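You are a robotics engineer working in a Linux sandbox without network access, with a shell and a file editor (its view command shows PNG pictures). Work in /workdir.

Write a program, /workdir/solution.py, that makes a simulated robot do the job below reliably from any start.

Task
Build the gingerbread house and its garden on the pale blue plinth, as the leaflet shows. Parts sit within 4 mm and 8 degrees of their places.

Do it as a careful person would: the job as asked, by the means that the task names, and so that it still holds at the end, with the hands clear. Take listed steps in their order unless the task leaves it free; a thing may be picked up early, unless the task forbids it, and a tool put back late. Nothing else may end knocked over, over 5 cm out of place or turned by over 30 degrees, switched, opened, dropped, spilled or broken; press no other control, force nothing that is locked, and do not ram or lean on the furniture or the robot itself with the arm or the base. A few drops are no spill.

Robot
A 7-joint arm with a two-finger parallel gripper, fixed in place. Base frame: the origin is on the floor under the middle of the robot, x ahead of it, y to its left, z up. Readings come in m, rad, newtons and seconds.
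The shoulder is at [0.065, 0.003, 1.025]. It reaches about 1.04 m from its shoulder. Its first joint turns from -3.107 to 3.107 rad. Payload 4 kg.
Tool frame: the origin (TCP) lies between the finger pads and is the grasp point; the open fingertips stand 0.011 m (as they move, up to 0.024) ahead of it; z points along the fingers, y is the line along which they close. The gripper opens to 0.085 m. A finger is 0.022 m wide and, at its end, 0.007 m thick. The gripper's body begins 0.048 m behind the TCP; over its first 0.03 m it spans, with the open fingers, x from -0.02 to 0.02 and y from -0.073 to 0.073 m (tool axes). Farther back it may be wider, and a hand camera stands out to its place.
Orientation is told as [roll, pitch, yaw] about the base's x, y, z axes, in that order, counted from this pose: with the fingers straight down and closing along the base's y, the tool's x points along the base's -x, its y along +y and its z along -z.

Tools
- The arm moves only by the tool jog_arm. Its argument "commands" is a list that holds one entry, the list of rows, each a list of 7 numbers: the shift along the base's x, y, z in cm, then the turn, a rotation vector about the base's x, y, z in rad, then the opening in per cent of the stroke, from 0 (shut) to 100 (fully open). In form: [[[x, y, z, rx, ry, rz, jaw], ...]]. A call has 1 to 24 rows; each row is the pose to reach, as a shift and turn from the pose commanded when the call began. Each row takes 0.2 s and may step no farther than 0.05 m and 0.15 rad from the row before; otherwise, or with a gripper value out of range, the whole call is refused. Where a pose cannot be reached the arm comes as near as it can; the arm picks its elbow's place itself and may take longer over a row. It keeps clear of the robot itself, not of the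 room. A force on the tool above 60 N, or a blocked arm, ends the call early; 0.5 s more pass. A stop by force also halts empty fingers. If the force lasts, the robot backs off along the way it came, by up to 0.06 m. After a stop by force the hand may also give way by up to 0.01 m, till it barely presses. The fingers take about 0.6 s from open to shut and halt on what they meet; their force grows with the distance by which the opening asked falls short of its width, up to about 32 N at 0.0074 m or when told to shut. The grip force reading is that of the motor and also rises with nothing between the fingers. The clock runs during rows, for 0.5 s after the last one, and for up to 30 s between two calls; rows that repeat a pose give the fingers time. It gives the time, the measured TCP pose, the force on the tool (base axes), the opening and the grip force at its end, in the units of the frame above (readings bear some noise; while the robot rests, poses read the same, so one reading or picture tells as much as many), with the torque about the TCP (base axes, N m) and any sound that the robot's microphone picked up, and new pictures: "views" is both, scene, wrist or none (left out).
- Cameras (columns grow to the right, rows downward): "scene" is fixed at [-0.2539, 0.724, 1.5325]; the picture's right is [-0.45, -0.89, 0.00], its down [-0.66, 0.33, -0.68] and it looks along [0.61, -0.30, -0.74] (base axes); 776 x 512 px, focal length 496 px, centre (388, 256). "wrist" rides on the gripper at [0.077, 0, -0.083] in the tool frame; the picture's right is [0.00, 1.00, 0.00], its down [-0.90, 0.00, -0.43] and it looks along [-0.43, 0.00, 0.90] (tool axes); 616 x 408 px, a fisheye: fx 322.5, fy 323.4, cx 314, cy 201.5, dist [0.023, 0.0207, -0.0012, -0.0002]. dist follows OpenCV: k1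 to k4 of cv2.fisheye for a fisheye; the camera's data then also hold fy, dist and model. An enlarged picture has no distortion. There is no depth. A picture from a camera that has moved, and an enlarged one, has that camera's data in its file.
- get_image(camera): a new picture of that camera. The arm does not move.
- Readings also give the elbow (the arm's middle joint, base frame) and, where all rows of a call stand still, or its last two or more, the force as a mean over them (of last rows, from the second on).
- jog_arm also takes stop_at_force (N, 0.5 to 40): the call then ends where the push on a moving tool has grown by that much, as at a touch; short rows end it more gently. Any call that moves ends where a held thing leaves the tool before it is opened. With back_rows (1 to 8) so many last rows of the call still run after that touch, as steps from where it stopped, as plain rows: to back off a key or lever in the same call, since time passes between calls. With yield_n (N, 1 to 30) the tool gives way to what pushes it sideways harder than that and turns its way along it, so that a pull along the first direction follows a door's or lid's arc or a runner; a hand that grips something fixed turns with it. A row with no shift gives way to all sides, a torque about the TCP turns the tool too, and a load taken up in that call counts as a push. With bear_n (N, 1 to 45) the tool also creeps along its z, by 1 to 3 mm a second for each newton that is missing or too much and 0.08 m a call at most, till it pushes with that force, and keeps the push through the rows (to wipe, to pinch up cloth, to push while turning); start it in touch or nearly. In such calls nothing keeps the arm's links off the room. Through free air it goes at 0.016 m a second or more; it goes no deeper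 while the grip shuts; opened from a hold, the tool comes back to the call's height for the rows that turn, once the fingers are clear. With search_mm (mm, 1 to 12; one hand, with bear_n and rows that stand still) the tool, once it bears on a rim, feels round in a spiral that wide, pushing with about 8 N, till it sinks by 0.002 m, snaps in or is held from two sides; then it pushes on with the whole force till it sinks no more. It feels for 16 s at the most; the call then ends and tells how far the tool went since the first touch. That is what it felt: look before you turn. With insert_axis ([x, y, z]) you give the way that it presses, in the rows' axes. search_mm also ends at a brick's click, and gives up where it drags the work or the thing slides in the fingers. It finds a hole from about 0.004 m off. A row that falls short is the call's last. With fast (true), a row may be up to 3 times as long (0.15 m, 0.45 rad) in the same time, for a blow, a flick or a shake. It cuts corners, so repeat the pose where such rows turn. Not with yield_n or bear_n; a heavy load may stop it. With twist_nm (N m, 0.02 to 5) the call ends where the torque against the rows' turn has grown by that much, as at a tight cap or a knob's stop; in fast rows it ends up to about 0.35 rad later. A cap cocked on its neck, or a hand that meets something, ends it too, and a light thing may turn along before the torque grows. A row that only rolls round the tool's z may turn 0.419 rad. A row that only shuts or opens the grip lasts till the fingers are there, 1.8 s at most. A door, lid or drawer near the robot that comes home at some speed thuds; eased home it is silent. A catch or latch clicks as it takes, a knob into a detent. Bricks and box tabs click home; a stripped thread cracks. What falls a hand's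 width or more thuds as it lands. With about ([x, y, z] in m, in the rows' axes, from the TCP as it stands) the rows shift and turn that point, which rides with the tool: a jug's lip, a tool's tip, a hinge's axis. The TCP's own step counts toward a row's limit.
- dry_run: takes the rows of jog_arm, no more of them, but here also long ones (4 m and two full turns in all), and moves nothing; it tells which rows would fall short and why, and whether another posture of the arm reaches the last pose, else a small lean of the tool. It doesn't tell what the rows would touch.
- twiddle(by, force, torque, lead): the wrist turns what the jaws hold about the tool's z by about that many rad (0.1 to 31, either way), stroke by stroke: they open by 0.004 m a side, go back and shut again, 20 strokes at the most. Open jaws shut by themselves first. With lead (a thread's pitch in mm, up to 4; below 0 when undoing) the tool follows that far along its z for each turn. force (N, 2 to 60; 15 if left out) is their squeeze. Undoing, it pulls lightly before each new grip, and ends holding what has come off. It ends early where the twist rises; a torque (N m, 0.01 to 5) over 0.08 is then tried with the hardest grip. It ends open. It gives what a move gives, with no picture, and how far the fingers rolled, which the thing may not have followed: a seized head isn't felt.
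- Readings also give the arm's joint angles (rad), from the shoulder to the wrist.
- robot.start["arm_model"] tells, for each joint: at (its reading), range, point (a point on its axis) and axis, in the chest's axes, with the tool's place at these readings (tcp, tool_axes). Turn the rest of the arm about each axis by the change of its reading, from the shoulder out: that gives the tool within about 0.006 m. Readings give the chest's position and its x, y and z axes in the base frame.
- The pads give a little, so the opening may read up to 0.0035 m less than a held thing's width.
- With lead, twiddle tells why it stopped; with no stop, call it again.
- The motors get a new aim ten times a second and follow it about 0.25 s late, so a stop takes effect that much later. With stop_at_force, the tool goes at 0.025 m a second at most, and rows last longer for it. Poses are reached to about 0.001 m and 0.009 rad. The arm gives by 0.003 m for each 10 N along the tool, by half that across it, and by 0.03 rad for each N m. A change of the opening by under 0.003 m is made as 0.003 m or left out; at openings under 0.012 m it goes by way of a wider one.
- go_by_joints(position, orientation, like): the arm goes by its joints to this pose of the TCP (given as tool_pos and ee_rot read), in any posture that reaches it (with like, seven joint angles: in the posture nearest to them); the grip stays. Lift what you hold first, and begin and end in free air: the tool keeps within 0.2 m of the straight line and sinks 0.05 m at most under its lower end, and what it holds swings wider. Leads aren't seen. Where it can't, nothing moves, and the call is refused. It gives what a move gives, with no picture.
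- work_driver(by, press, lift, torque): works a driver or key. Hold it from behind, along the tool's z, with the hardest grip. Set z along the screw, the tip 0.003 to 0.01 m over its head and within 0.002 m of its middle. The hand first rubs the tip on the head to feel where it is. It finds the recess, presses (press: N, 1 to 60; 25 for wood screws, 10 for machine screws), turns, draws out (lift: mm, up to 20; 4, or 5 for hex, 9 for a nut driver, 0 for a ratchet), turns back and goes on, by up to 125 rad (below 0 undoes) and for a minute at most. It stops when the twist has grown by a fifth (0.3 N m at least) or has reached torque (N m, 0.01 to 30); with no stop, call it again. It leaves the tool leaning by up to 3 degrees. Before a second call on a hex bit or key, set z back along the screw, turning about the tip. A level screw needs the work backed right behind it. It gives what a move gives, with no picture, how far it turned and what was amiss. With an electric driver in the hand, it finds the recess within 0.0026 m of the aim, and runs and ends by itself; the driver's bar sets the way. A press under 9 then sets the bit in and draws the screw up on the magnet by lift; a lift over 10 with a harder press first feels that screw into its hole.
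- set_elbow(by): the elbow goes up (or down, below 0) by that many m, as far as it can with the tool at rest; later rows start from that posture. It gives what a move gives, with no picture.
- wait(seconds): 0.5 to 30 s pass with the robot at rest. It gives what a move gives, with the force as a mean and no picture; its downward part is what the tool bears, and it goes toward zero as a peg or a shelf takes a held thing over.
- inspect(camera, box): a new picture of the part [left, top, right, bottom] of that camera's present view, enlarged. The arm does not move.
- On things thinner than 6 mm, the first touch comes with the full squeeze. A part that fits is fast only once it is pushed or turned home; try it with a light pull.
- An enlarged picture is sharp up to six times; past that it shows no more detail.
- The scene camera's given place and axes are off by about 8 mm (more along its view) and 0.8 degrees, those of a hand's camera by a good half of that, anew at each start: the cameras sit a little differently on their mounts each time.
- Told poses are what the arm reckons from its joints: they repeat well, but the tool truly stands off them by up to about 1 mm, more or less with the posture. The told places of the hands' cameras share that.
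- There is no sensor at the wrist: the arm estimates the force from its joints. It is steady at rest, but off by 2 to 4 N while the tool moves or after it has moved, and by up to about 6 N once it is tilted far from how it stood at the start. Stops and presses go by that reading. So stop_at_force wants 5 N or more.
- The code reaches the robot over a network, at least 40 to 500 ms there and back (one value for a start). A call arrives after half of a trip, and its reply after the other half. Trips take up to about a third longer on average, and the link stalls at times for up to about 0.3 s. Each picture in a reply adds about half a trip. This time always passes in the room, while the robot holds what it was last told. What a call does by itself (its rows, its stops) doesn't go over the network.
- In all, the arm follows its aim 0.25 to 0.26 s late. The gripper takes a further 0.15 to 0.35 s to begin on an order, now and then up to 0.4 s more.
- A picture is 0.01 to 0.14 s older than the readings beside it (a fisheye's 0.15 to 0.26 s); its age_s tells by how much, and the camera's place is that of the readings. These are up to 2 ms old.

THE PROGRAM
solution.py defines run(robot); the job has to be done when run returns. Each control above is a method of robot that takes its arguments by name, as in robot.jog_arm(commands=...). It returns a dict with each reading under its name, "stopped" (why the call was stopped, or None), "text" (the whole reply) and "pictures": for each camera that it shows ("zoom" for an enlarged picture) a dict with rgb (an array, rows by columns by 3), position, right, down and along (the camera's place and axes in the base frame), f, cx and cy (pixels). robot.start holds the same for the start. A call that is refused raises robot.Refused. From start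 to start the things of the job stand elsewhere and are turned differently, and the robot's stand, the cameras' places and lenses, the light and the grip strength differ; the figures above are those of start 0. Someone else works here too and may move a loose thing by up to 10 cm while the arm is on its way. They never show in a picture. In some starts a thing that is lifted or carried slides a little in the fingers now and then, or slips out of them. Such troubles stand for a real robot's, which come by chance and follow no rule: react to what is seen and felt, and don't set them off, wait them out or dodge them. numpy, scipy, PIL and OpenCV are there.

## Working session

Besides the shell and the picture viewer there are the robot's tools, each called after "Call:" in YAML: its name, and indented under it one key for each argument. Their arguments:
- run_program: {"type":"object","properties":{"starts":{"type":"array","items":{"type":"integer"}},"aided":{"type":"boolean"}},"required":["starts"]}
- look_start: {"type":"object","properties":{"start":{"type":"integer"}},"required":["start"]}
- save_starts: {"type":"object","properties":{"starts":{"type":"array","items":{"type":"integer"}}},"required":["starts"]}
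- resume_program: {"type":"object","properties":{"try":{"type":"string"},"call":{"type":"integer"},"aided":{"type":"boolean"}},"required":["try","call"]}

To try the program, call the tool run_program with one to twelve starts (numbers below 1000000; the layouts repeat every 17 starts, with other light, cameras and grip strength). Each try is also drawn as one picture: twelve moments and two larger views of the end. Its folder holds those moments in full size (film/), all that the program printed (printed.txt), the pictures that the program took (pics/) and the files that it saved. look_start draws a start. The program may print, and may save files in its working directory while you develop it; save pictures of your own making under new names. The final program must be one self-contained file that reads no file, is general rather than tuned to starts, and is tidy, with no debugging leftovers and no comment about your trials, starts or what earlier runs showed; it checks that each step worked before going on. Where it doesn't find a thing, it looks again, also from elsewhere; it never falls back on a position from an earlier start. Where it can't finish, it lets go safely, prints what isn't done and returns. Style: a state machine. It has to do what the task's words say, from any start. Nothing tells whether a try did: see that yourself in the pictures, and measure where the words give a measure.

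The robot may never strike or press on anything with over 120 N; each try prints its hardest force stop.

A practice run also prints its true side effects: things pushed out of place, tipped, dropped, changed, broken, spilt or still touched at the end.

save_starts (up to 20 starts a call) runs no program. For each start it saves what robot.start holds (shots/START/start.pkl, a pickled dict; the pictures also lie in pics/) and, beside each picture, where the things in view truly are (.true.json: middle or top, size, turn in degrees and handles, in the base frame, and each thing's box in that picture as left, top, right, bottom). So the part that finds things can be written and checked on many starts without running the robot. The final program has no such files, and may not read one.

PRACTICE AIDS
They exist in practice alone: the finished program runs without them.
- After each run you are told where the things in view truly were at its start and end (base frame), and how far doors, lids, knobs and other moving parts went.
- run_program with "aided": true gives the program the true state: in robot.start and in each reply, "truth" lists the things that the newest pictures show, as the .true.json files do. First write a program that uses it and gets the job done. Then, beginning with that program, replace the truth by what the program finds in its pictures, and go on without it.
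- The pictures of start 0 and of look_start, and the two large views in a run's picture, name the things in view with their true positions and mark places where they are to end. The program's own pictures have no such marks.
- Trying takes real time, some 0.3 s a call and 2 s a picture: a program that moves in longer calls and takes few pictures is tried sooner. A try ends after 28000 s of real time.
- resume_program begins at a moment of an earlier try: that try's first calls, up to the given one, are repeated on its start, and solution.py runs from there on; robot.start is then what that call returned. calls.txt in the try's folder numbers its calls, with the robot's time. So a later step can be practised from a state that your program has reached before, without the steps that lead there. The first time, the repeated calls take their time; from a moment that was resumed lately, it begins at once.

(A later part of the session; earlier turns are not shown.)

View /workdir/runs/045_start112/film.png

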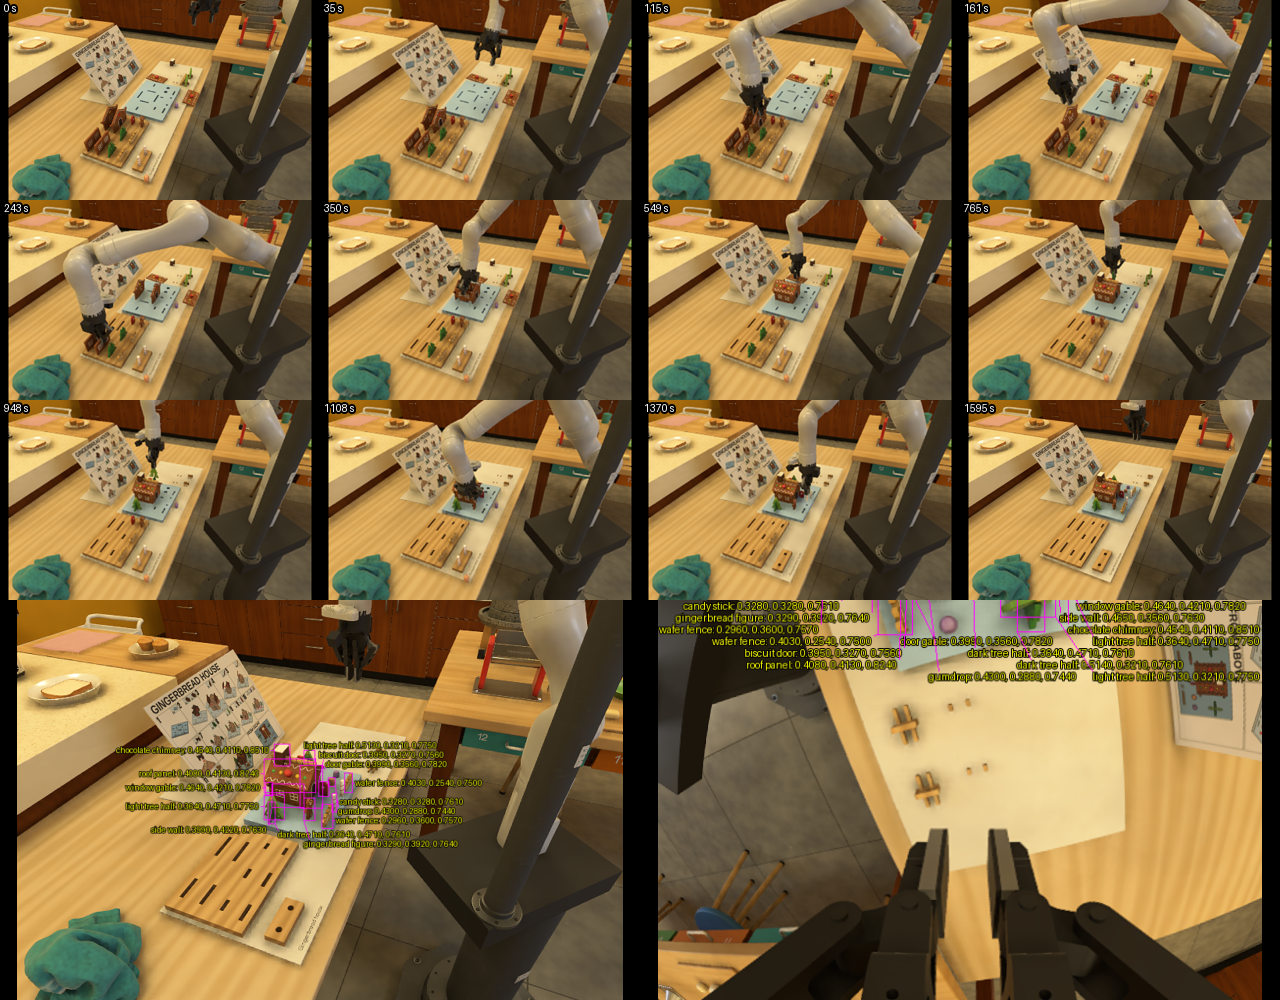

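```bash
cd /workdir && ls runs/045_start112 runs/045_start112/pics | head -30; ls runs/045_start112/pics | wc -l; cat runs/045_start112/printed.txt; wc -l runs/045_start112/calls.txt; cat dev/lc.sh; cat src/i_builder.py
```

```text
runs/045_start112:
calls.txt
film
film.png
pics
printed.txt
solution.py

runs/045_start112/pics:
000_scene.json
000_scene.png
000_wrist.json
000_wrist.png
001_scene.json
001_scene.png
006_wrist.json
006_wrist.png
010_wrist.json
010_wrist.png
015_wrist.json
015_wrist.png
020_wrist.json
020_wrist.png
025_wrist.json
025_wrist.png
029_wrist.json
029_wrist.png
034_wrist.json
034_wrist.png
036_zoom.json
702
the left roof panel has left the fingers
the house and its garden are built
906 runs/045_start112/calls.txt
#!/bin/bash
/workdir/dev/lo.sh $1 $2 $3 ${4:-150} | grep -v "^$" | sed -e 's/jog_arm stopped in row//' -e 's/the force on the tool changed by as much as was aske/F/' -e 's/ done=False//' -e 's/sight_held //' -e 's/\. /.0 /g' -e 's/ t[0-9]*\]/]/'


# ---------------------------------------------------------------------------------------------------- the job

PLINTH_TOP = np.array(list(itertools.product(range(-95, 96, 10), range(-130, 131, 10), [0]))) * MM
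GENTLY = {"speed": 0.025, "stop_at_force": 12}
NUDGES = [(0, 0), (0, 0), (0, -0.9), (0, 0.9), (1.4, 0), (-1.4, 0)]
FOUND = 0.3
MOST_ATTEMPTS = 8


class Builder:
    """The state machine.  Each state is a method that does one step, checks it, and returns the next state."""

    def __init__(self, robot):
        self.robot = robot
        self.arm = Arm(robot)
        self.cameras = Cameras(robot, self.arm)
        self.kit = self.bench = self.planner = None
        self.part = self.plan = None
        self.holding, self.held_width, self.anchor = False, None, None
        self.drift, self.plinth_in_doubt = np.eye(4), False
        self.attempts, self.tries = collections.Counter(), collections.Counter()

    def run(self):
        state = self.find_kit
        while state is not None:
            try:
                state = state()
            except (Stopped, self.robot.Refused) as trouble:
                state = functools.partial(self.recover, trouble)

    def again(self, what, most):
        """Counts one more try at something, and tells whether that is still allowed."""
        self.tries[what] += 1
        return self.tries[what] <= most

    # ------------------------------------------------------------------------------------------------ helpers

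    def heading_of(self, point):
        x, y, _ = point - self.arm.shoulder
        return math.atan2(y, x)

    def stand_by(self, heading):
        """Brings the tool high over the table, toward a heading, with the elbow up."""
        side = -math.copysign(1, self.arm.joints[6])
        for reach, twist in itertools.product((0.44, 0.5), (1.2, 0.6, 2.0, -1.2)):
            goal = frame(self.arm.shoulder + [reach * math.cos(heading), reach * math.sin(heading), 0.03],
                         turn(UP * (heading + side * twist)) @ DOWN)
            with contextlib.suppress(self.robot.Refused):
                return self.arm.swing(goal)
        return self.arm.travel(self.arm.course(self.arm.aim, goal))

    def go(self, goal):
        """Takes the hand up, across and down to a pose, clear of everything."""
        first, *arch = self.planner.crossing(goal, self.part if self.holding else None)
        if first[2, 3] > self.arm.aim[2, 3] + 1 * MM:
            self.arm.move(first)
        self.arm.travel(arch)
        if np.linalg.norm(arch[-1][:3, 3] - goal[:3, 3]) > 0.1 * MM:
            self.arm.move(goal)

    def balance(self, camera, views):
        """Takes the plinth's blue as the reference for a camera's colours."""
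        points, bodies = placed(self.kit, PLINTH_TOP), self.bench.part_bodies() if self.bench else ()
        pixels = [view.project(points[view.sees(points, bodies)]) for view in views]
        logs = [view.sample(view.logs, seen[None])[0] for view, seen in zip(views, pixels) if len(seen)]
        self.cameras.whites[camera] = np.median(np.vstack(logs), 0)
        for view in views:
            view.white = self.cameras.whites[camera]

    def look_around(self, target, distance, count, part=None):
        """Wrist pictures of a point from several sides; enlarged ones if they are of a part."""
        views = []
        for tool in self.planner.viewpoints(target, distance, count, part):
            self.go(tool)
            self.arm.rest()
            views.append(self.cameras.whole("wrist") if part is None else self.close_up("wrist", part.body, 0.02))
        return views

    def close_up(self, camera, body, margin=0.012):
        """An enlarged picture of a body, which may lie in the hand's shadow."""
        corners = box(*zip(body.shape.low - margin, body.shape.high + margin))
        view = self.cameras.close_up(camera, placed(body.pose, corners))
        view.shade = 1.0
        return view

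    def close_ups(self, body):
        return [self.close_up(camera, body) for camera in ("wrist", "scene") if self.cameras.whites[camera] is not None]

    def track(self, part, views, pivot, usual, possible, limit=math.inf):
        return track(part.body, views, self.bench.bodies(part), pivot, spread(*usual), spread(*possible), limit)

    # ------------------------------------------------------------------------------------------------ getting ready

    def find_kit(self):
        """Finds the plinth roughly, in the scene camera's picture or else in the wrist camera's."""
        heading = self.heading_of(self.arm.pose[:3, 3])
        for camera, change in (("scene", None), ("scene", 0.8), ("wrist", None), ("scene", -0.8), ("wrist", None)):
            if change is not None:
                self.stand_by(heading + change)
            result = find_plinth(self.cameras.whole(camera), self.arm.shoulder, range(0, 360, 5))
            if result.quality > 0.68:
                self.kit = result.pose
                return self.calibrate
        return self.finish

    def calibrate(self):
        """Looks at the plinth from five sides, to learn just where it is and how the wrist camera sits."""
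        self.stand_by(self.heading_of(self.arm.pose[:3, 3]))
        side, tools, views, plinths = -math.copysign(1, self.arm.joints[6]), [], [], []
        for heading, tilt in ((90, 0.15), (70, 0.7), (180, 0.3), (-90, 0.15), (-70, 0.7)):
            middle = self.kit[:3, 3]
            tool = self.cameras.tool_for(middle, 0.29, self.heading_of(middle) + side * heading * DEG, tilt)
            self.arm.travel(self.arm.course(self.arm.aim, tool))
            self.arm.rest()
            view = self.cameras.whole("wrist")
            result = fit(Body(PLINTH, self.kit), [view], spread(6, 6, 6, 1, 1, 1))
            if result.quality < 0.68:
                yaw = round(math.atan2(self.kit[1, 0], self.kit[0, 0]) / DEG)
                result = find_plinth(view, self.arm.shoulder, (yaw - 3, yaw, yaw + 3))
            result = fit(Body(PLINTH, result.pose), [view], spread(2, 2, 2, 0.7, 0.7, 0.7))
            if result.quality > 0.68:
                self.kit = result.pose
                tools.append(view.pose @ inverse(self.cameras.mount))
                views.append(view)
                plinths.append(result.pose)
        residual = math.inf
        if len(views) > 3:
            error, self.kit, residual = calibrate(tools, views, plinths, self.cameras.mount)
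        if residual > 1 * MM:
            return self.find_kit if self.again("calibration", 2) else self.finish
        self.cameras.errors["wrist"] = error
        for view in views:
            view.pose = view.pose @ error
        self.balance("wrist", views)
        self.bench = Bench(self.kit)
        self.planner = Planner(self.arm, self.cameras, self.bench)
        return functools.partial(self.survey, views)

    def register_scene(self):
        """Learns from the plinth how the scene camera sits, if it now has a good view of it."""
        view = self.close_up("scene", self.bench.plinth, 0.025)
        bodies, top = self.bench.part_bodies(), placed(self.kit, PLINTH_TOP)
        yaw = round(math.atan2(self.kit[1, 0], self.kit[0, 0]) / DEG)
        result = find_plinth(view, self.arm.shoulder, (yaw - 3, yaw, yaw + 3))
        result = fit(Body(PLINTH, result.pose), [view], spread(2, 2, 4, 0.7, 0.7, 0.7))
        correction = self.kit @ inverse(result.pose)
        view.pose, told = correction @ view.pose, view.pose
        if result.quality > 0.65 and view.sees(top, bodies).mean() > 0.75:
            self.cameras.errors["scene"] = self.cameras.errors["scene"] @ inverse(told) @ view.pose
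            self.balance("scene", [view])

    def survey(self, views=()):
        """Looks over the whole table for the parts that lie loose."""
        views = list(views)
        for side in (1, -1):
            views += self.look_around(self.bench.point(0, side * 330, MAT_Z), 0.38, 2)
            if self.cameras.whites["scene"] is None:
                self.register_scene()
            if self.cameras.whites["scene"] is not None:
                far_side = self.kit @ at(y=-side * 300)
                views.append(self.cameras.close_up("scene", placed(far_side, box(210, 230, 20) * MM)))
        for part in self.bench.parts:
            if part.pose is None:
                merit, pose = self.bench.locate(part, views)
                part.pose = pose if merit > FOUND else None
        return self.choose

    def follow_plinth(self, views):
        """Measures the plinth again, since it may have been pushed."""
        bench = self.bench
        for _ in range(2):
            merit, pose = track(bench.plinth, views, bench.part_bodies(), bench.plinth.pose,
                                spread(3, 3, 0.01, 0.001, 0.001, 1), spread(15, 15, 0.01, 0.001, 0.001, 5.5))
            if merit > 0.2 and farthest_shift(PLINTH, bench.plinth.pose, pose) > 1.5 * MM:
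                bench.move_plinth(pose)

    def check_plinth(self):
        """Looks from three sides whether the plinth is still where it was."""
        self.plinth_in_doubt = False
        self.follow_plinth(self.look_around(self.bench.plinth.middle, 0.3, 3))
        return self.choose

    # ------------------------------------------------------------------------------------------------ one part

    def choose(self):
        """Takes up the first part that is not in its place yet."""
        if self.plinth_in_doubt:
            return self.check_plinth
        self.part = next((part for part in self.bench.parts if not part.done), None)
        if self.part is None:
            return self.review
        self.tries.clear()
        self.attempts[self.part.name] += 1
        if self.attempts[self.part.name] > MOST_ATTEMPTS:
            return self.finish
        if self.part.pose is None:
            return self.search
        return self.reach if self.part.home is not None and self.attempts[self.part.name] == 1 else self.examine

    def search(self, around=None):
        """Looks for the part near a point, and then all over the table."""
        part, bench, finding = self.part, self.bench, NOTHING
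        part.pose = None
        if around is not None:
            around = bench.ground(around)
            views = self.look_around(around, 0.3, 3)
            finding = best_of([bench.locate(part, views, around), bench.seated(part, views)])
        if finding.merit < FOUND:
            distance = 0.3 + 0.03 * (self.attempts[part.name] % 3)
            views = [view for y in (-430, -220, 0, 220, 430)
                     for view in self.look_around(bench.point(0, y, 0), distance, 2)]
            finding = best_of([finding, bench.locate(part, views), bench.seated(part, views)])
        if finding.merit < part.seen:
            return self.choose
        part.pose = finding.pose
        return self.examine

    def examine(self):
        """Measures the part from close by, from two sides."""
        part, bench, place = self.part, self.bench, self.part.body.middle
        views = self.look_around(place, 0.2, 2, part)
        finding = bench.settled(part, self.track(part, views, frame(place), (2, 2, 2, 3.5, 3.5, 4), (4, 4, 2, 4, 4, 8)))
        if finding.merit < 0.6:
            finding = best_of([finding, bench.at_rest(part, views, bench.ground(place)), bench.seated(part, views)])
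        if finding.merit < (FOUND if part.home is None and self.tries["search"] < 2 else part.seen):
            part.misses.append(place)
            return functools.partial(self.search, place) if self.again("search", 3) else self.choose
        part.pose = finding.pose
        if np.linalg.norm(part.body.middle - place) > 15 * MM and self.again("examine", 3):
            return self.examine
        part.done = bench.sits_right(part)
        return self.choose if part.done else self.reach

    def sight_part(self):
        """Measures the part under the hand again, and tells the finding."""
        self.arm.rest()
        views, pivot = [self.close_up("wrist", self.part.body)], frame(self.part.body.middle)
        return self.track(self.part, views, pivot, (1.2, 1.2, 0.5, 1, 1, 2), (4, 4, 0.5, 1, 1, 5))

    def reach(self):
        """Plans the part's move, or first the removal of what rests on it, and brings the open fingers down."""
        part = self.part = self.bench.topmost(self.part)
        self.plan = self.planner.removal(part) if part.done else self.planner.plan(part)
        if self.plan is None:
            return self.choose
        part.pose, self.arm.opening = self.plan.pick.pose, self.plan.pick.opening
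        self.go(raised(part.pose @ self.plan.grasp.pose, 45))
        merit, pose = self.sight_part()
        moved = farthest_shift(part.shape, part.pose, pose)
        if merit > part.seen:
            part.pose = pose
        if merit < part.seen or moved > 6 * MM:
            return self.examine if self.again("reach", 3) else self.choose
        tool = part.pose @ self.plan.grasp.pose
        self.arm.move(raised(tool, 32), tool, **GENTLY)
        return self.grip

    def grip(self):
        """Closes the fingers on the part, no harder than it needs."""
        part, arm, grip = self.part, self.arm, self.plan.grasp.grip
        merit, pose = self.sight_part()
        if merit > part.seen:
            if np.linalg.norm(pose[:3, 3] - part.pose[:3, 3]) > 5 * MM:
                return self.let_go
            part.pose = pose
        for count, shortfall in enumerate(grip.shortfalls):
            if count:
                arm.grip(grip.width + 6)
            arm.grip(grip.width - shortfall)
            if arm.squeeze > grip.harmful:
                break
            if arm.squeeze > grip.firm * max(0.5, 1 - 0.12 * count) and arm.width < grip.width + 2.5:
                part.held, part.done = inverse(arm.pose) @ part.pose, False
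                self.holding, self.held_width, self.anchor = True, arm.width, part.held
                if part.home is not None and self.attempts[part.name] == 1 and not self.tries:
                    part.home[:2, 3] = (inverse(self.kit) @ part.pose)[:2, 3]
                return self.lift
        return self.let_go

    def lift(self):
        """Lifts the part out of its slot or off the table."""
        start = self.arm.aim
        if self.arm.feel(raised(start, 32), GENTLY["speed"], GENTLY["stop_at_force"]):
            return self.carry
        if not self.sight_held():
            return self.lost
        self.arm.feel(start, 0.02, 6)
        return self.let_go

    def carry(self):
        """Carries the part to where its way into its place begins."""
        self.go(self.plan.place.route[0] @ inverse(self.part.held))
        return self.approach

    def sight_plinth(self):
        """Measures over the plinth how far the tool truly stands off its told pose."""
        plinth = self.bench.plinth
        pose, quality = fit(plinth, [self.cameras.whole("wrist")], spread(0.7, 0.7, 0.7, 0.1, 0.1, 0.2),
                            self.bench.part_bodies())
        self.plinth_in_doubt |= quality < 0.3 or farthest_shift(PLINTH, plinth.pose, pose) > 3 * MM
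        return plinth.pose @ inverse(pose) if quality > 0.4 else np.eye(4)

    def sight_held(self):
        """Measures the part in the hand, and tells whether it is still held.

        Each fit starts from where the part was gripped or has last clearly slid to, so that errors don't add up.
        Between the pads a part turns, or slides up or down, much more readily than it slides sideways.
        """
        part, arm, grip = self.part, self.arm, self.plan.grasp.grip
        arm.rest()
        self.drift = self.sight_plinth() if self.plan.final else np.eye(4)
        tool = self.drift @ arm.pose
        part.pose = tool @ self.anchor
        views = self.close_ups(part.body)
        views[0].pose = self.drift @ views[0].pose
        for view in views:
            view.blockers[0].pose = tool
        usual, possible = np.array([(0.5, 0.4, 1.5, 0.7, 2, 1.2), (2.2, 0.5, 4, 0.7, 6, 1.5)]) * grip.play
        pads = tool @ at(z=fingertip(grip.width) - 8, pitch=math.atan2(-tool[2, 0], -tool[2, 2]) / DEG)
        merit, pose = self.track(part, views, pads, usual, possible, 3.5)
        change = motion_of(inverse(part.pose) @ pose)
        slid = np.linalg.norm(change[:3]) > 2.5 * MM or np.linalg.norm(change[3:]) > 3 * DEG
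        if merit > 0.8 * part.seen:
            part.held = inverse(tool) @ pose
            self.anchor = part.held if slid else self.anchor
        part.pose = tool @ part.held
        return arm.squeeze > 0.9 or merit > part.seen and (arm.squeeze > 0.4 or not slid)

    def tool_at(self, pose):
        """The pose to tell the arm for the held part to be at a pose."""
        return inverse(self.drift) @ pose @ inverse(self.part.held)

    def approach(self):
        """Brings the part right over its place."""
        if not self.sight_held():
            return self.lost
        for pose in self.plan.place.route:
            self.arm.move(self.tool_at(pose), speed=0.06, stop_at_force=12)
        return self.align

    def align(self):
        """Measures the part over its place until it stands true."""
        if not self.sight_held():
            return self.lost
        if self.arm.width > self.held_width + 1.2:
            raise Stopped(f"the {self.part.name} is caught and pries the fingers open")
        entry = self.tool_at(self.plan.place.route[-1])
        miss = motion_of(inverse(entry @ self.part.held) @ self.arm.pose @ self.part.held)
        if (np.linalg.norm(miss[:2]) > 1.2 * MM or np.linalg.norm(miss[3:]) > 2 * DEG) and self.again("align", 8):
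            self.arm.move(entry, **GENTLY)
            return self.align
        return self.insert

    def headroom(self, pose):
        """How many mm short of a pose the held part must stay for the fingers to keep off everything."""
        fingers, bodies = hand(round(self.arm.width), False), self.bench.bodies(self.part)
        return next((rise for rise in range(6) if gaps([Body(fingers, raised(pose, rise) @ inverse(self.part.held))],
                                                       bodies, MM).min() > 0), 6)

    def insert(self):
        """Lets the part down by stages, checking at each that it has gone in and not stayed on a rim."""
        place, (x, y) = self.plan.place, NUDGES[self.tries["level miss"]]
        goal = place.goal @ at(x + np.clip(1.3 * self.tries["tilted miss"], -2.6, 2.6), y)
        self.arm.move(self.tool_at(raised(goal, place.stages[0] - 1.5)), **GENTLY)
        for height in place.stages[1:]:
            target = raised(goal, height + self.headroom(raised(goal, height)))
            tool = shifted(self.arm.aim, (self.tool_at(target) - self.arm.aim)[2, 3] * UP)
            self.arm.feel(tool, 0.012, 8)
            if not self.sight_held():
                return self.lost
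            held_back = height != place.stages[-1] and (self.arm.pose - tool)[2, 3] > 3 * MM
            if held_back or (inverse(target) @ self.part.pose)[2, 3] > 3 * MM:
                return self.withdraw
        return self.release

    def withdraw(self):
        """Lifts a part that did not go in, for another try: toward its lower end, if the other stayed on a rim."""
        tilt = motion_of(inverse(self.plan.place.goal) @ self.part.pose)[4]
        self.tries.update({"tilted miss": np.sign(tilt)} if abs(tilt) > 2.5 * DEG else {"level miss": 1})
        retry = self.again("insert", len(NUDGES) - 1)
        if not retry and not self.plan.final:
            return self.release
        rise = (self.tool_at(self.plan.place.route[-1]) - self.arm.aim)[2, 3]
        self.arm.move(shifted(self.arm.aim, max(0.0, rise + 1 * MM) * UP), speed=0.03)
        return self.align if retry else self.set_aside

    def release(self):
        """Opens the fingers and draws them off the part."""
        place = self.plan.place
        self.part.pose, self.holding = place.goal, False
        self.arm.grip(place.opening)
        self.arm.move(shifted(self.arm.aim, place.retreat), speed=0.05, stop_at_force=12)
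        return self.check if self.plan.final else self.choose

    def confirm(self, part, views):
        """Measures a part that should be in its place, and notes whether it is."""
        finding = self.track(part, views, part.pose, (1.2, 1.2, 1.2, 2, 2, 2), (3, 3, 3, 3, 3, 3))
        merit, pose = best_of([finding, self.bench.seated(part, views)]) if part.kind.wedges else finding
        part.pose = pose if merit > part.seen else part.pose
        part.done = merit > 2 * part.seen and self.bench.sits_right(part)

    def check(self):
        """Looks whether the part has stayed in its place."""
        self.arm.rest()
        self.confirm(self.part, self.close_ups(self.part.body))
        if not self.part.done:
            self.beware(self.plan.place.goal)
        return self.choose

    # ------------------------------------------------------------------------------------------------ trouble

    def beware(self, pose):
        """Bears in mind that the present grasp did not work with the part at a pose."""
        self.part.mishaps.append(pose @ self.plan.grasp.pose)

    def back_out(self):
        """Takes a held part that is over or in its place back along its way in."""
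        entry, *way_out = map(self.tool_at, self.plan.place.route[::-1])
        x, y, rise = (entry - self.arm.aim)[:3, 3]
        if math.hypot(x, y) < 8 * MM and rise > -8 * MM:
            self.arm.move(shifted(self.arm.aim, max(0.0, rise) * UP), *way_out, **GENTLY)

    def let_go(self):
        """Opens the fingers where they are, and lifts them clear."""
        self.holding = False
        self.beware(self.plan.pick.pose)
        self.arm.grip(self.plan.pick.opening)
        self.arm.move(raised(self.arm.aim, 50), speed=0.05)
        return self.choose

    def lost(self):
        """The part has left the fingers."""
        print(f"the {self.part.name} has left the fingers")
        self.holding, self.part.pose, place = False, None, self.arm.pose[:3, 3]
        self.arm.grip(self.plan.place.opening)
        self.arm.move(raised(self.arm.aim, 45), speed=0.05, stop_at_force=12)
        return functools.partial(self.search, place)

    def set_aside(self):
        """Takes a part that will not go into its place to the rack or to a free spot, for a new grasp."""
        self.beware(self.plan.place.goal)
        self.back_out()
        place = self.planner.refuge(self.part, self.plan.grasp)
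        if place is None:
            return self.finish
        self.plan = self.plan._replace(place=place, final=False)
        self.tries.clear()
        return self.carry

    def recover(self, trouble):
        """After a move that ended early: backs off, and goes on from what the hand then holds."""
        print(f"stopped: {trouble}")
        if not self.again("recovery", 6):
            return self.finish
        if self.holding and not self.sight_held():
            return self.lost
        if not self.holding and self.plan is not None:
            self.arm.opening = max(self.arm.opening, self.plan.place.opening)
        self.arm.back_off()
        if self.bench is None:
            return self.find_kit
        if self.part is None and not any(part.done for part in self.bench.parts):
            return self.survey
        if self.holding:
            self.back_out()
            return self.set_aside if self.tries["recovery"] > 2 and self.plan.final else self.carry
        if self.plan is not None and self.part is not None:
            self.beware(self.plan.pick.pose)
        return self.choose

    # ------------------------------------------------------------------------------------------------ the end

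    def review(self):
        """Looks over the house from several sides, and takes up again whatever is no longer in its place."""
        self.attempts["review"] += 1
        if self.attempts["review"] > 2:
            return self.finish
        views = [view for y in (-60, 60) for view in self.look_around(self.bench.point(0, y, 25), 0.26, 3)]
        self.follow_plinth(views)
        for part in self.bench.parts:
            if part.home is None or self.bench.topmost(part) is part:
                self.confirm(part, views)
        return self.finish if all(part.done for part in self.bench.parts) else self.choose

    def finish(self):
        """Leaves the hand empty and clear of the house, and tells what is not done."""
        with contextlib.suppress(Stopped, self.robot.Refused):
            if self.holding:
                bottom = placed(self.arm.pose @ self.part.held, self.part.shape.corners)[:, 2].min()
                drop = bottom - self.bench.ground(self.arm.pose[:3, 3])[2]
                self.arm.feel(shifted(self.arm.aim, -drop * UP), 0.02, 5)
                self.holding = False
                self.arm.grip(self.plan.place.opening)
                self.arm.move(raised(self.arm.aim, 50), speed=0.05)
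        with contextlib.suppress(Stopped, self.robot.Refused):
            for tool in self.planner.viewpoints(self.bench.point(-60, -250, 0), 0.36, 1) if self.planner else ():
                self.go(tool)
        missing = [part.name for part in (self.bench.parts if self.bench else parts_in_order()) if not part.done]
        print(f"not done: {', '.join(missing)}" if missing else "the house and its garden are built")


def run(robot):
    Builder(robot).run()
```

```bash
cd /workdir && cat src/f_parts.py | sed -n 1,330p
```

```text
# ---------------------------------------------------------------------------------------------------- the parts

# A grip is a width in mm, how many mm short of it the jaws are driven at each try, the force that then holds,
# how freely the part may shift in it, along and about the axes of the pads, and the force that may have harmed it.
Grip = collections.namedtuple("Grip", "width shortfalls firm play harmful", defaults=[1.0, math.inf])
Grasp = collections.namedtuple("Grasp", "pose grip cost")
# Twins are turns that leave a part the same, rests the ways it can lie, stages the heights by which it is let down,
# and wedges the ways it can stick in the mouth of its socket.
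Kind = collections.namedtuple("Kind", "shape colour grasps twins rests stages wedges", defaults=[()])

# Plates break, and gumdrops and the wafer roll dent in a hard grip, so the jaws only just close on them.
# A candy stick is hard to see between the fingers, but bears a grip in which it hardly shifts.
PLATE_GRIP = Grip(PLATE, (0.5, 0.5, 0.5, 0.5, 0.6, 0.6, 0.7, 0.8), 2.2, harmful=12)
GUMDROP_GRIP = Grip(18, (1.2, 1.4, 1.4, 1.5, 1.6), 1.9, (0.35, 1, 1, 1, 0.35, 1))
CANDY_GRIP = Grip(10, (3.0, 3.5, 4.0), 9.0, 0.25)
ROLL_GRIP = Grip(14, (0.95, 1.05, 1.1, 1.1, 3.4), 0.8)
KNOB_GRIP = Grip(18, (2.0, 2.5, 3.0), 6.5)
CHIMNEY_FACE_GRIP, CHIMNEY_SIDE_GRIP = (Grip(width, (1.5, 2.0, 2.5), 5.5) for width in (22, 36))
TAB_STAGES = (TAB_DEPTH + 4, TAB_DEPTH - 5, 0)
GUMDROP_DEPTH = 13.0


def grasps(grip, heights, leans=(0,), across=0, offsets=(0,), past=0, cost=0.0):
    """Ways to hold a part with a grip.

    The fingertips reach `past` mm beyond one of the heights, best the first; the tool leans in the plane of its pads.
    """
    return [Grasp(at(yaw=across) @ at(x=offset, z=height, pitch=lean) @ at(yaw=side, roll=180)
                  @ at(z=past - fingertip(grip.width)), grip,
                  cost + min(3.0, (lean / 30) ** 2) + abs(height - heights[0]) / 5 + abs(offset) / 25)
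            for height, lean, offset, side in itertools.product(
                heights, sorted({sign * lean for lean in leans for sign in (1, -1)}), offsets, (0, 180))]


def spins(count):
    return [at(yaw=360 * k / count) for k in range(count)]


def plate_kind(shape, colour, heights, twins=1, stages=TAB_STAGES, offsets=(0,)):
    holds = grasps(PLATE_GRIP, heights, (0, 12, 22, 32, 42), offsets=offsets)
    return Kind(shape, colour, holds, spins(twins), [at(roll=90)], stages)


def gumdrop_kind(shape, colour):
    holds = (grasps(GUMDROP_GRIP, (12,), (0, 12)) + grasps(GUMDROP_GRIP, (10.5,), (24, 35, 48, 56))
             + grasps(GUMDROP_GRIP, (12,), (72, 90, 108), past=3))
    return Kind(shape, colour, holds, spins(24), [at(), at(pitch=90)], (GUMDROP_DEPTH + 4, GUMDROP_DEPTH - 8.5),
                [spin @ at(z=GUMDROP_DEPTH, pitch=29) @ at(z=-3) for spin in spins(10)])


WALLS = plate_kind(WALL, "ginger", (29, 35), 2, offsets=(0, 8, -8, 16, -16, 26, -26))
DARK_TREES = plate_kind(DARK_TREE, "fir", (26, 30), 2)
LIGHT_TREES = plate_kind(LIGHT_TREE, "lime", (51.5, 54), 2, (54, 43, 18, 0))
FENCES = plate_kind(FENCE, "wafer", (6, 10), 2)
CANDIES = Kind(CANDY, "icing", grasps(CANDY_GRIP, (24,), (0, 15, 30)) + grasps(CANDY_GRIP, (32,), (64,), past=-0.8),
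               spins(24), [at(pitch=90)], TAB_STAGES)
PANELS = Kind(PANEL, "ginger", [grasp for across, cost in ((0, 0), (45, 0.8), (90, 1.2), (135, 0.8))
                                for height, lean in ((7.5, 0), (10, 15), (12.5, 30))
                                for grasp in grasps(KNOB_GRIP, (height,), (lean,), across, cost=cost + lean / 12)],
              spins(2), [at()], (16, 0))
ROLLS = Kind(ROLL, "wafer", [grasp for height, lean in ((-3, 0), (-2, 12), (-0.5, 24), (1.5, 36))
                             for grasp in grasps(ROLL_GRIP, (height,), (lean,), offsets=(0, 14, -14, 28, -28))],
             [spin @ at(roll=angle) for spin in spins(2) for angle in (0, 11, -11)], [at()], (10, 0))
CHIMNEYS = Kind(CHIMNEY, "chocolate", grasps(CHIMNEY_FACE_GRIP, (20.5, 24), (0, 15, 45))
                + grasps(CHIMNEY_SIDE_GRIP, (20.5, 16), (0, 15, 45), 90, cost=0.3)
                + grasps(CHIMNEY_FACE_GRIP, (25,), (70, 90, 110, 135), past=2)
                + grasps(CHIMNEY_SIDE_GRIP, (20,), (70, 90, 110, 135, 180), 90, past=2),
                spins(2), [at(), at(roll=90), at(pitch=90), at(roll=180)], (23, 0))


def lying(shape, rest, place):
    """The pose of a shape that is turned as `rest` and lies on a level surface, with its middle over a place."""
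    middle, lowest = placed(rest, shape.middle), placed(rest, shape.corners)[:, 2].min()
    return shifted(rest, place - [middle[0], middle[1], lowest])


class Part:
    """One part of the house: where the kit offers it, where it belongs on the plinth, and where it is.

    A finding of it counts from the merit `seen` on; pale parts take on the plinth's blue and never rate high.
    `mishaps` are the tool's poses at which something went wrong, `misses` the places where it was sought in vain.
    """

    def __init__(self, name, kind, goal, home=None):
        self.name, self.kind, self.shape, self.goal, self.home = name, kind, kind.shape, goal, home
        self.pose, self.held, self.done = None, None, False
        self.seen = 0.09 if self.shape in (FENCE, CANDY) else 0.15
        self.mishaps, self.misses = [], []

    @property
    def body(self):
        return Body(self.shape, self.pose)


def parts_in_order():
    """The parts in the order of the leaflet's steps."""
    def racked(x, y):
        return at(x, y, 0, -90)

    def roof(side):
        return at(30, 0, RIDGE_Z, roll=-side * ROOF_SLOPE) @ at(y=side * 33.8)

    return [
        Part("door gable", plate_kind(DOOR_GABLE, "ginger", (63,)), at(-16, 0, 0, -90), racked(55, 235)),
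        Part("window gable", plate_kind(WINDOW_GABLE, "ginger", (63,)), at(76, 0, 0, -90), racked(100, 235)),
        Part("right wall", WALLS, at(30, -46.5), racked(55, 360)),
        Part("left wall", WALLS, at(30, 46.5), racked(100, 360)),
        Part("left roof panel", PANELS, roof(1)),
        Part("right roof panel", PANELS, roof(-1)),
        Part("ridge roll", ROLLS, at(30, 0, 99)),
        Part("chimney", CHIMNEYS, at(62, 0, 89, 90)),
        Part("right dark tree half", DARK_TREES, at(40, -106, 0, -90), racked(10, 285)),
        Part("left dark tree half", DARK_TREES, at(40, 106, 0, -90), racked(10, 370)),
        Part("left light tree half", LIGHT_TREES, at(40, 106), at(-120, -200, MAT_Z + 1, -90)),
        Part("right light tree half", LIGHT_TREES, at(40, -106), at(-120, -285, MAT_Z + 1, -90)),
        Part("door", plate_kind(DOOR, "crimson", (16, 20), 2, offsets=(0, 5, -5)), at(-40, -18), racked(10, 200)),
        Part("figure", plate_kind(FIGURE, "ginger", (28, 33)), at(-40, 75, 0, -90), racked(-35, 200)),
        Part("orange gumdrop", gumdrop_kind(ORANGE_GUMDROP, "orange"), at(-42, -70, -GUMDROP_DEPTH)),
        Part("purple gumdrop", gumdrop_kind(PURPLE_GUMDROP, "purple"), at(-42, -108, -GUMDROP_DEPTH)),
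        Part("right candy stick", CANDIES, at(-86, -30), racked(-110, 330)),
        Part("left candy stick", CANDIES, at(-86, 30), racked(-110, 380)),
        Part("right fence", FENCES, at(-86, -75, 0, -90), racked(-35, 285)),
        Part("left fence", FENCES, at(-86, 75, 0, -90), racked(-35, 370))]


# The table, the mat, the rack, the candy sticks' stand, the light trees' stands and the roll's cradle.
FIXTURES = [Shape([(corners, "wood") for corners in pieces]) for pieces in (
    [box((-400, 500), 900, (-60, TABLE_Z))], [box((-170, 130), 420, (TABLE_Z, MAT_Z))],
    [box((-55, 120), (165, 410), (MAT_Z, -1))], [box((-130, -90), (310, 400), (MAT_Z, -1))],
    [box(x, y, (MAT_Z, z)) + [-120, place, 0] for place in (-200, -285) for x, y, z in ((12, 3.5, 8), (10, 21, -11))],
    [box(2.5, 2.5, (MAT_Z, -12)) + [x, y, 0] for x in (-65, -45) for y in (-195, -275)])]


class Bench:
    """What is known of the kit on the table."""

    def __init__(self, kit):
        self.kit, self.parts = kit, parts_in_order()
        self.plinth = Body(PLINTH, kit)
        self.fixtures = [self.plinth] + [Body(shape, kit) for shape in FIXTURES]
        for part in self.parts:
            part.pose = None if part.home is None else kit @ part.home

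    def point(self, x, y, z):
        return placed(self.kit, np.array([x, y, z]) * MM)

    def goal(self, part):
        return self.plinth.pose @ part.goal

    def move_plinth(self, pose):
        """Notes that the plinth has slid to a pose, with all that stands on it."""
        for part in self.parts:
            if part.done:
                part.pose = pose @ inverse(self.plinth.pose) @ part.pose
        self.plinth.pose = pose

    def part_bodies(self, but=None):
        return [part.body for part in self.parts if part is not but and part.pose is not None]

    def bodies(self, but=None):
        return self.fixtures + self.part_bodies(but)

    def leaflet(self, behind=()):
        """The space that is left to the leaflet, which leans back behind the mat and behind the given points."""
        foot = max([130, *(placed(inverse(self.kit), point)[0] / MM + 12 for point in behind)])
        return Body(LEAFLET_SPACE, self.kit @ at(foot, 0, TABLE_Z))

    def ground(self, point):
        """The point on the plinth, the rack, the mat or the table that lies under or over a point."""
        x, y, _ = placed(inverse(self.kit), point)
        tops = [placed(self.kit, [x, y, body.shape.high[2]]) for body in self.fixtures[:5]]
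        solid = [top for top, body in zip(tops, self.fixtures) if body.distance(top[None], MM) < 0.5 * MM]
        return max([placed(self.kit, [x, y, TABLE_Z * MM]), *solid], key=lambda top: top[2])

    def sightings(self, part, views, around=None, count=5):
        """The places where the pictures best agree on a patch of the part's colour, over the table or near a point."""
        cell, others = 4 * MM, self.part_bodies(part)
        xs, ys = np.arange(-0.25, 0.28, cell), np.arange(-0.64, 0.64, cell)
        if around is not None:
            xs, ys = (np.arange(-0.16, 0.16, cell) + middle for middle in placed(inverse(self.kit), around)[:2])
        plane, votes, voters = self.kit @ at(z=-7), 0.0, 0.5
        for view in views:
            logs, inside = view.flattened(view.logs, plane, xs, ys)
            free = inside * view.flattened(view.free_of(others), plane, xs, ys)[0]
            votes, voters = votes + free * likeness(logs - view.white, part.kind.colour), voters + free
        size, grid = np.sort(part.shape.high - part.shape.low), np.stack(np.meshgrid(xs, ys), -1)
        chart = cv2.GaussianBlur(votes / voters, (0, 0), 0.25 * size[1] / cell)
        for _ in range(count):
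            strength, place = chart.max(), grid.reshape(-1, 2)[chart.argmax()]
            if strength < 0.06:
                return
            for _ in range(6):
                patch = np.linalg.norm(grid - place, axis=2) < part.shape.radius + 2 * cell
                place = np.average(grid[patch], 0, np.maximum(chart[patch] - 0.4 * strength, 1e-9))
            chart[patch | (chart == strength)] = 0
            yield self.ground(placed(plane, [*place, 0]))

    def measure(self, part, pose, views, mm):
        """Measures a part that may lie so many mm from a pose."""
        body = Body(part.shape, pose)
        finding = measure(body, views, self.bodies(part), spread(mm, mm, 2, 3.5, 3.5, 2 * mm), frame(body.middle))
        return self.settled(part, finding)

    def settled(self, part, finding):
        """A finding, brought onto the surface that the part lies on, unless the part may stick in its socket.

        One that has the part sunk into the plinth beside that socket counts for less.
        """
        (merit, pose), shape = finding, part.shape
        gap = gaps([Body(shape, pose)], self.fixtures[:5], 5 * MM).min()
        if abs(gap) < 4.5 * MM and np.linalg.norm((pose - self.goal(part))[:2, 3]) > 8 * MM:
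            pose = shifted(pose, -gap * UP)
        corners = placed(inverse(self.plinth.pose) @ pose, shape.corners)
        sunk = (PLINTH.distance(corners) < -1.5 * MM) & (shape.distance(placed(inverse(part.goal), corners)) > 3 * MM)
        return Finding(merit / 2 if sunk.any() else merit, levelled(shape, pose))

    def at_rest(self, part, views, place):
        """The best finding of a part near a place, in any of the ways that it can lie."""
        others, shape = self.bodies(part), part.shape
        views = [view for view in views if view.sees(place[None] + 10 * MM * UP, others)[0]]
        views = sorted(views, key=lambda view: np.linalg.norm(view.eye - place) / view.focal[0])[:5]
        steps = np.linspace(-1, 1, 5) * max(7 * MM, 0.2 * shape.radius)
        shifts, starts = np.array(list(itertools.product(steps, steps, [0]))), []
        for rest in part.kind.rests if views else ():
            poses = [lying(shape, spin @ rest, place) for spin in spins(24)]
            scores = np.array([agreement(Body(shape, pose), views, (), shifts) for pose in poses])
            starts += [shifted(poses[spin], shifts[scores[spin].argmax()]) for spin in np.argsort(-scores.max(1))[:3]]
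        return best_of(self.measure(part, start, views, 3.5) for start in starts)

    def seated(self, part, views):
        """The best finding of a part in its place in the kit or in the house, or wedged over that."""
        seats = [self.goal(part) @ way for way in (at(), *part.kind.wedges)]
        seats += [] if part.home is None else [self.kit @ part.home]
        return best_of(self.measure(part, seat, views, 2) for seat in seats)

    def locate(self, part, views, around=None):
        """The best finding of a part that lies loose, anywhere or near a point.

        A place at which a close look has not borne the part out counts only as a last resort.
        """
        def weighed(place):
            finding = self.at_rest(part, views, place)
            doubtful = any(np.linalg.norm((place - miss)[:2]) < 0.6 * part.shape.radius for miss in part.misses)
            return finding._replace(merit=min(finding.merit, 0.2)) if doubtful else finding

        return best_of(map(weighed, self.sightings(part, views, around)))

    def sits_right(self, part):
        """Whether a part is within what the task allows of its place, with some margin."""
        goal = self.goal(part)
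        miss = np.linalg.norm(part.body.middle - placed(goal, part.shape.middle))
        axes = [0] if part.shape is ROLL else [2] if len(part.kind.twins) > 2 else [0, 2]
        return miss < 3.4 * MM and all(abs(goal[:3, axis] @ part.pose[:3, axis]) > math.cos(7 * DEG) for axis in axes)

    def topmost(self, part):
        """The topmost of the placed parts that rest on a part and on each other, or else the part itself."""
        lifted = Body(part.shape, shifted(part.pose, 6 * MM * UP))
        resting = [other for other in self.parts[self.parts.index(part) + 1:]
                   if other.done and gaps([lifted], [other.body], MM)[0] < -2 * MM]
        return self.topmost(resting[-1]) if resting else part
```

```bash
cd /workdir && sed -n 600,906p runs/045_start112/calls.txt | cut -c1-170 | awk 'NR<=12'; ls runs/045_start112/pics | grep png | tail -130 | tr '\n' ' '; cat dev/mk.py
```

```text
600 1067.0 s jog_arm
601 1067.5 s inspect
602 1069.4 s jog_arm
603 1072.1 s jog_arm
604 1074.4 s jog_arm
605 1075.7 s set_elbow
606 1077.4 s jog_arm
607 1078.5 s jog_arm
608 1079.0 s get_image
609 1079.6 s inspect
610 1080.3 s inspect
611 1082.6 s jog_arm
618_wrist.png 619_zoom.png 620_zoom.png 625_wrist.png 626_zoom.png 627_zoom.png 631_wrist.png 632_zoom.png 633_zoom.png 636_wrist.png 637_zoom.png 638_zoom.png 642_zoom.png 643_zoom.png 649_zoom.png 652_zoom.png 659_wrist.png 660_zoom.png 661_zoom.png 665_wrist.png 666_zoom.png 667_zoom.png 671_wrist.png 672_zoom.png 673_zoom.png 676_wrist.png 677_zoom.png 678_zoom.png 682_zoom.png 683_zoom.png 687_zoom.png 692_zoom.png 697_zoom.png 700_zoom.png 712_wrist.png 713_zoom.png 714_zoom.png 718_wrist.png 719_zoom.png 720_zoom.png 724_wrist.png 725_zoom.png 726_zoom.png 730_zoom.png 731_zoom.png 736_zoom.png 741_zoom.png 745_zoom.png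 748_zoom.png 756_wrist.png 757_zoom.png 758_zoom.png 762_wrist.png 763_zoom.png 764_zoom.png 768_wrist.png 769_zoom.png 770_zoom.png 774_zoom.png 775_zoom.png 780_zoom.png 783_zoom.png 794_wrist.png 795_zoom.png 796_zoom.png 800_wrist.png 801_zoom.png 802_zoom.png 806_wrist.png 807_zoom.png 808_zoom.png 811_wrist.png 812_zoom.png 813_zoom.png 817_zoom.png 818_zoom.png 822_zoom.png 825_zoom.png 832_wrist.png 833_zoom.png 834_zoom.png 838_wrist.png 839_zoom.png 840_zoom.png 844_wrist.png 845_zoom.png 846_zoom.png 849_wrist.png 850_zoom.png 851_zoom.png 855_zoom.png 856_zoom.png 860_zoom.png 863_zoom.png 873_wrist.png 874_zoom.png 875_zoom.png 880_wrist.png 881_zoom.png 882_zoom.png 886_wrist.png 887_zoom.png 888_zoom.png 891_wrist.png 892_zoom.png 893_zoom.png 897_zoom.png 898_zoom.png 901_zoom.png 904_zoom.png 912_wrist.png 913_zoom.png 914_zoom.png 918_wrist.png 919_zoom.png 920_zoom.png 924_wrist.png 925_zoom.png 926_zoom.png 929_wrist.png 930_zoom.png 932_zoom.png 936_zoom.png 937_zoom.png 941_wrist.png 946_wrist.png 950_wrist.png 954_wrist.png 959_wrist.png 963_wrist.png """mk.py [stop=N] [resume=RUNDIR:K] [final]"""
import sys,glob,pickle
o=dict(a.split('=') if '=' in a else (a,1) for a in sys.argv[1:])
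s=''.join(open(f).read() for f in sorted(glob.glob('/workdir/src/[a-y]_*.py')))
if 'final' not in o:
    s+=open('/workdir/dev/z_dev.py').read()
    if 'stop' in o: s+=f"STOP_AFTER={o['stop']}\n"
    if 'skip' in o: s+='SKIP=True\n'
    if 'resume' in o:
        d,k=o['resume'].split(':');d=glob.glob(f'/workdir/runs/{d}*')[0];L=pickle.load(open(d+'/log.pkl','rb'))
        S=[x for x in L['snaps'] if sum(q[1] for q in x['parts'])==int(k)][0] if not k.startswith('c') else [x for x in L['snaps'] if x['calls']==int(k[1:])][0]
        S['start']=L['start'];s+=f"RESUME={pickle.dumps(S).hex()!r}\n";print(d,'call',S['calls'])
    if 'extra' in o: s+=open('/workdir/dev/'+o['extra']).read()
open('/workdir/solution.py','w').write(s);compile(s,'s','exec')
```

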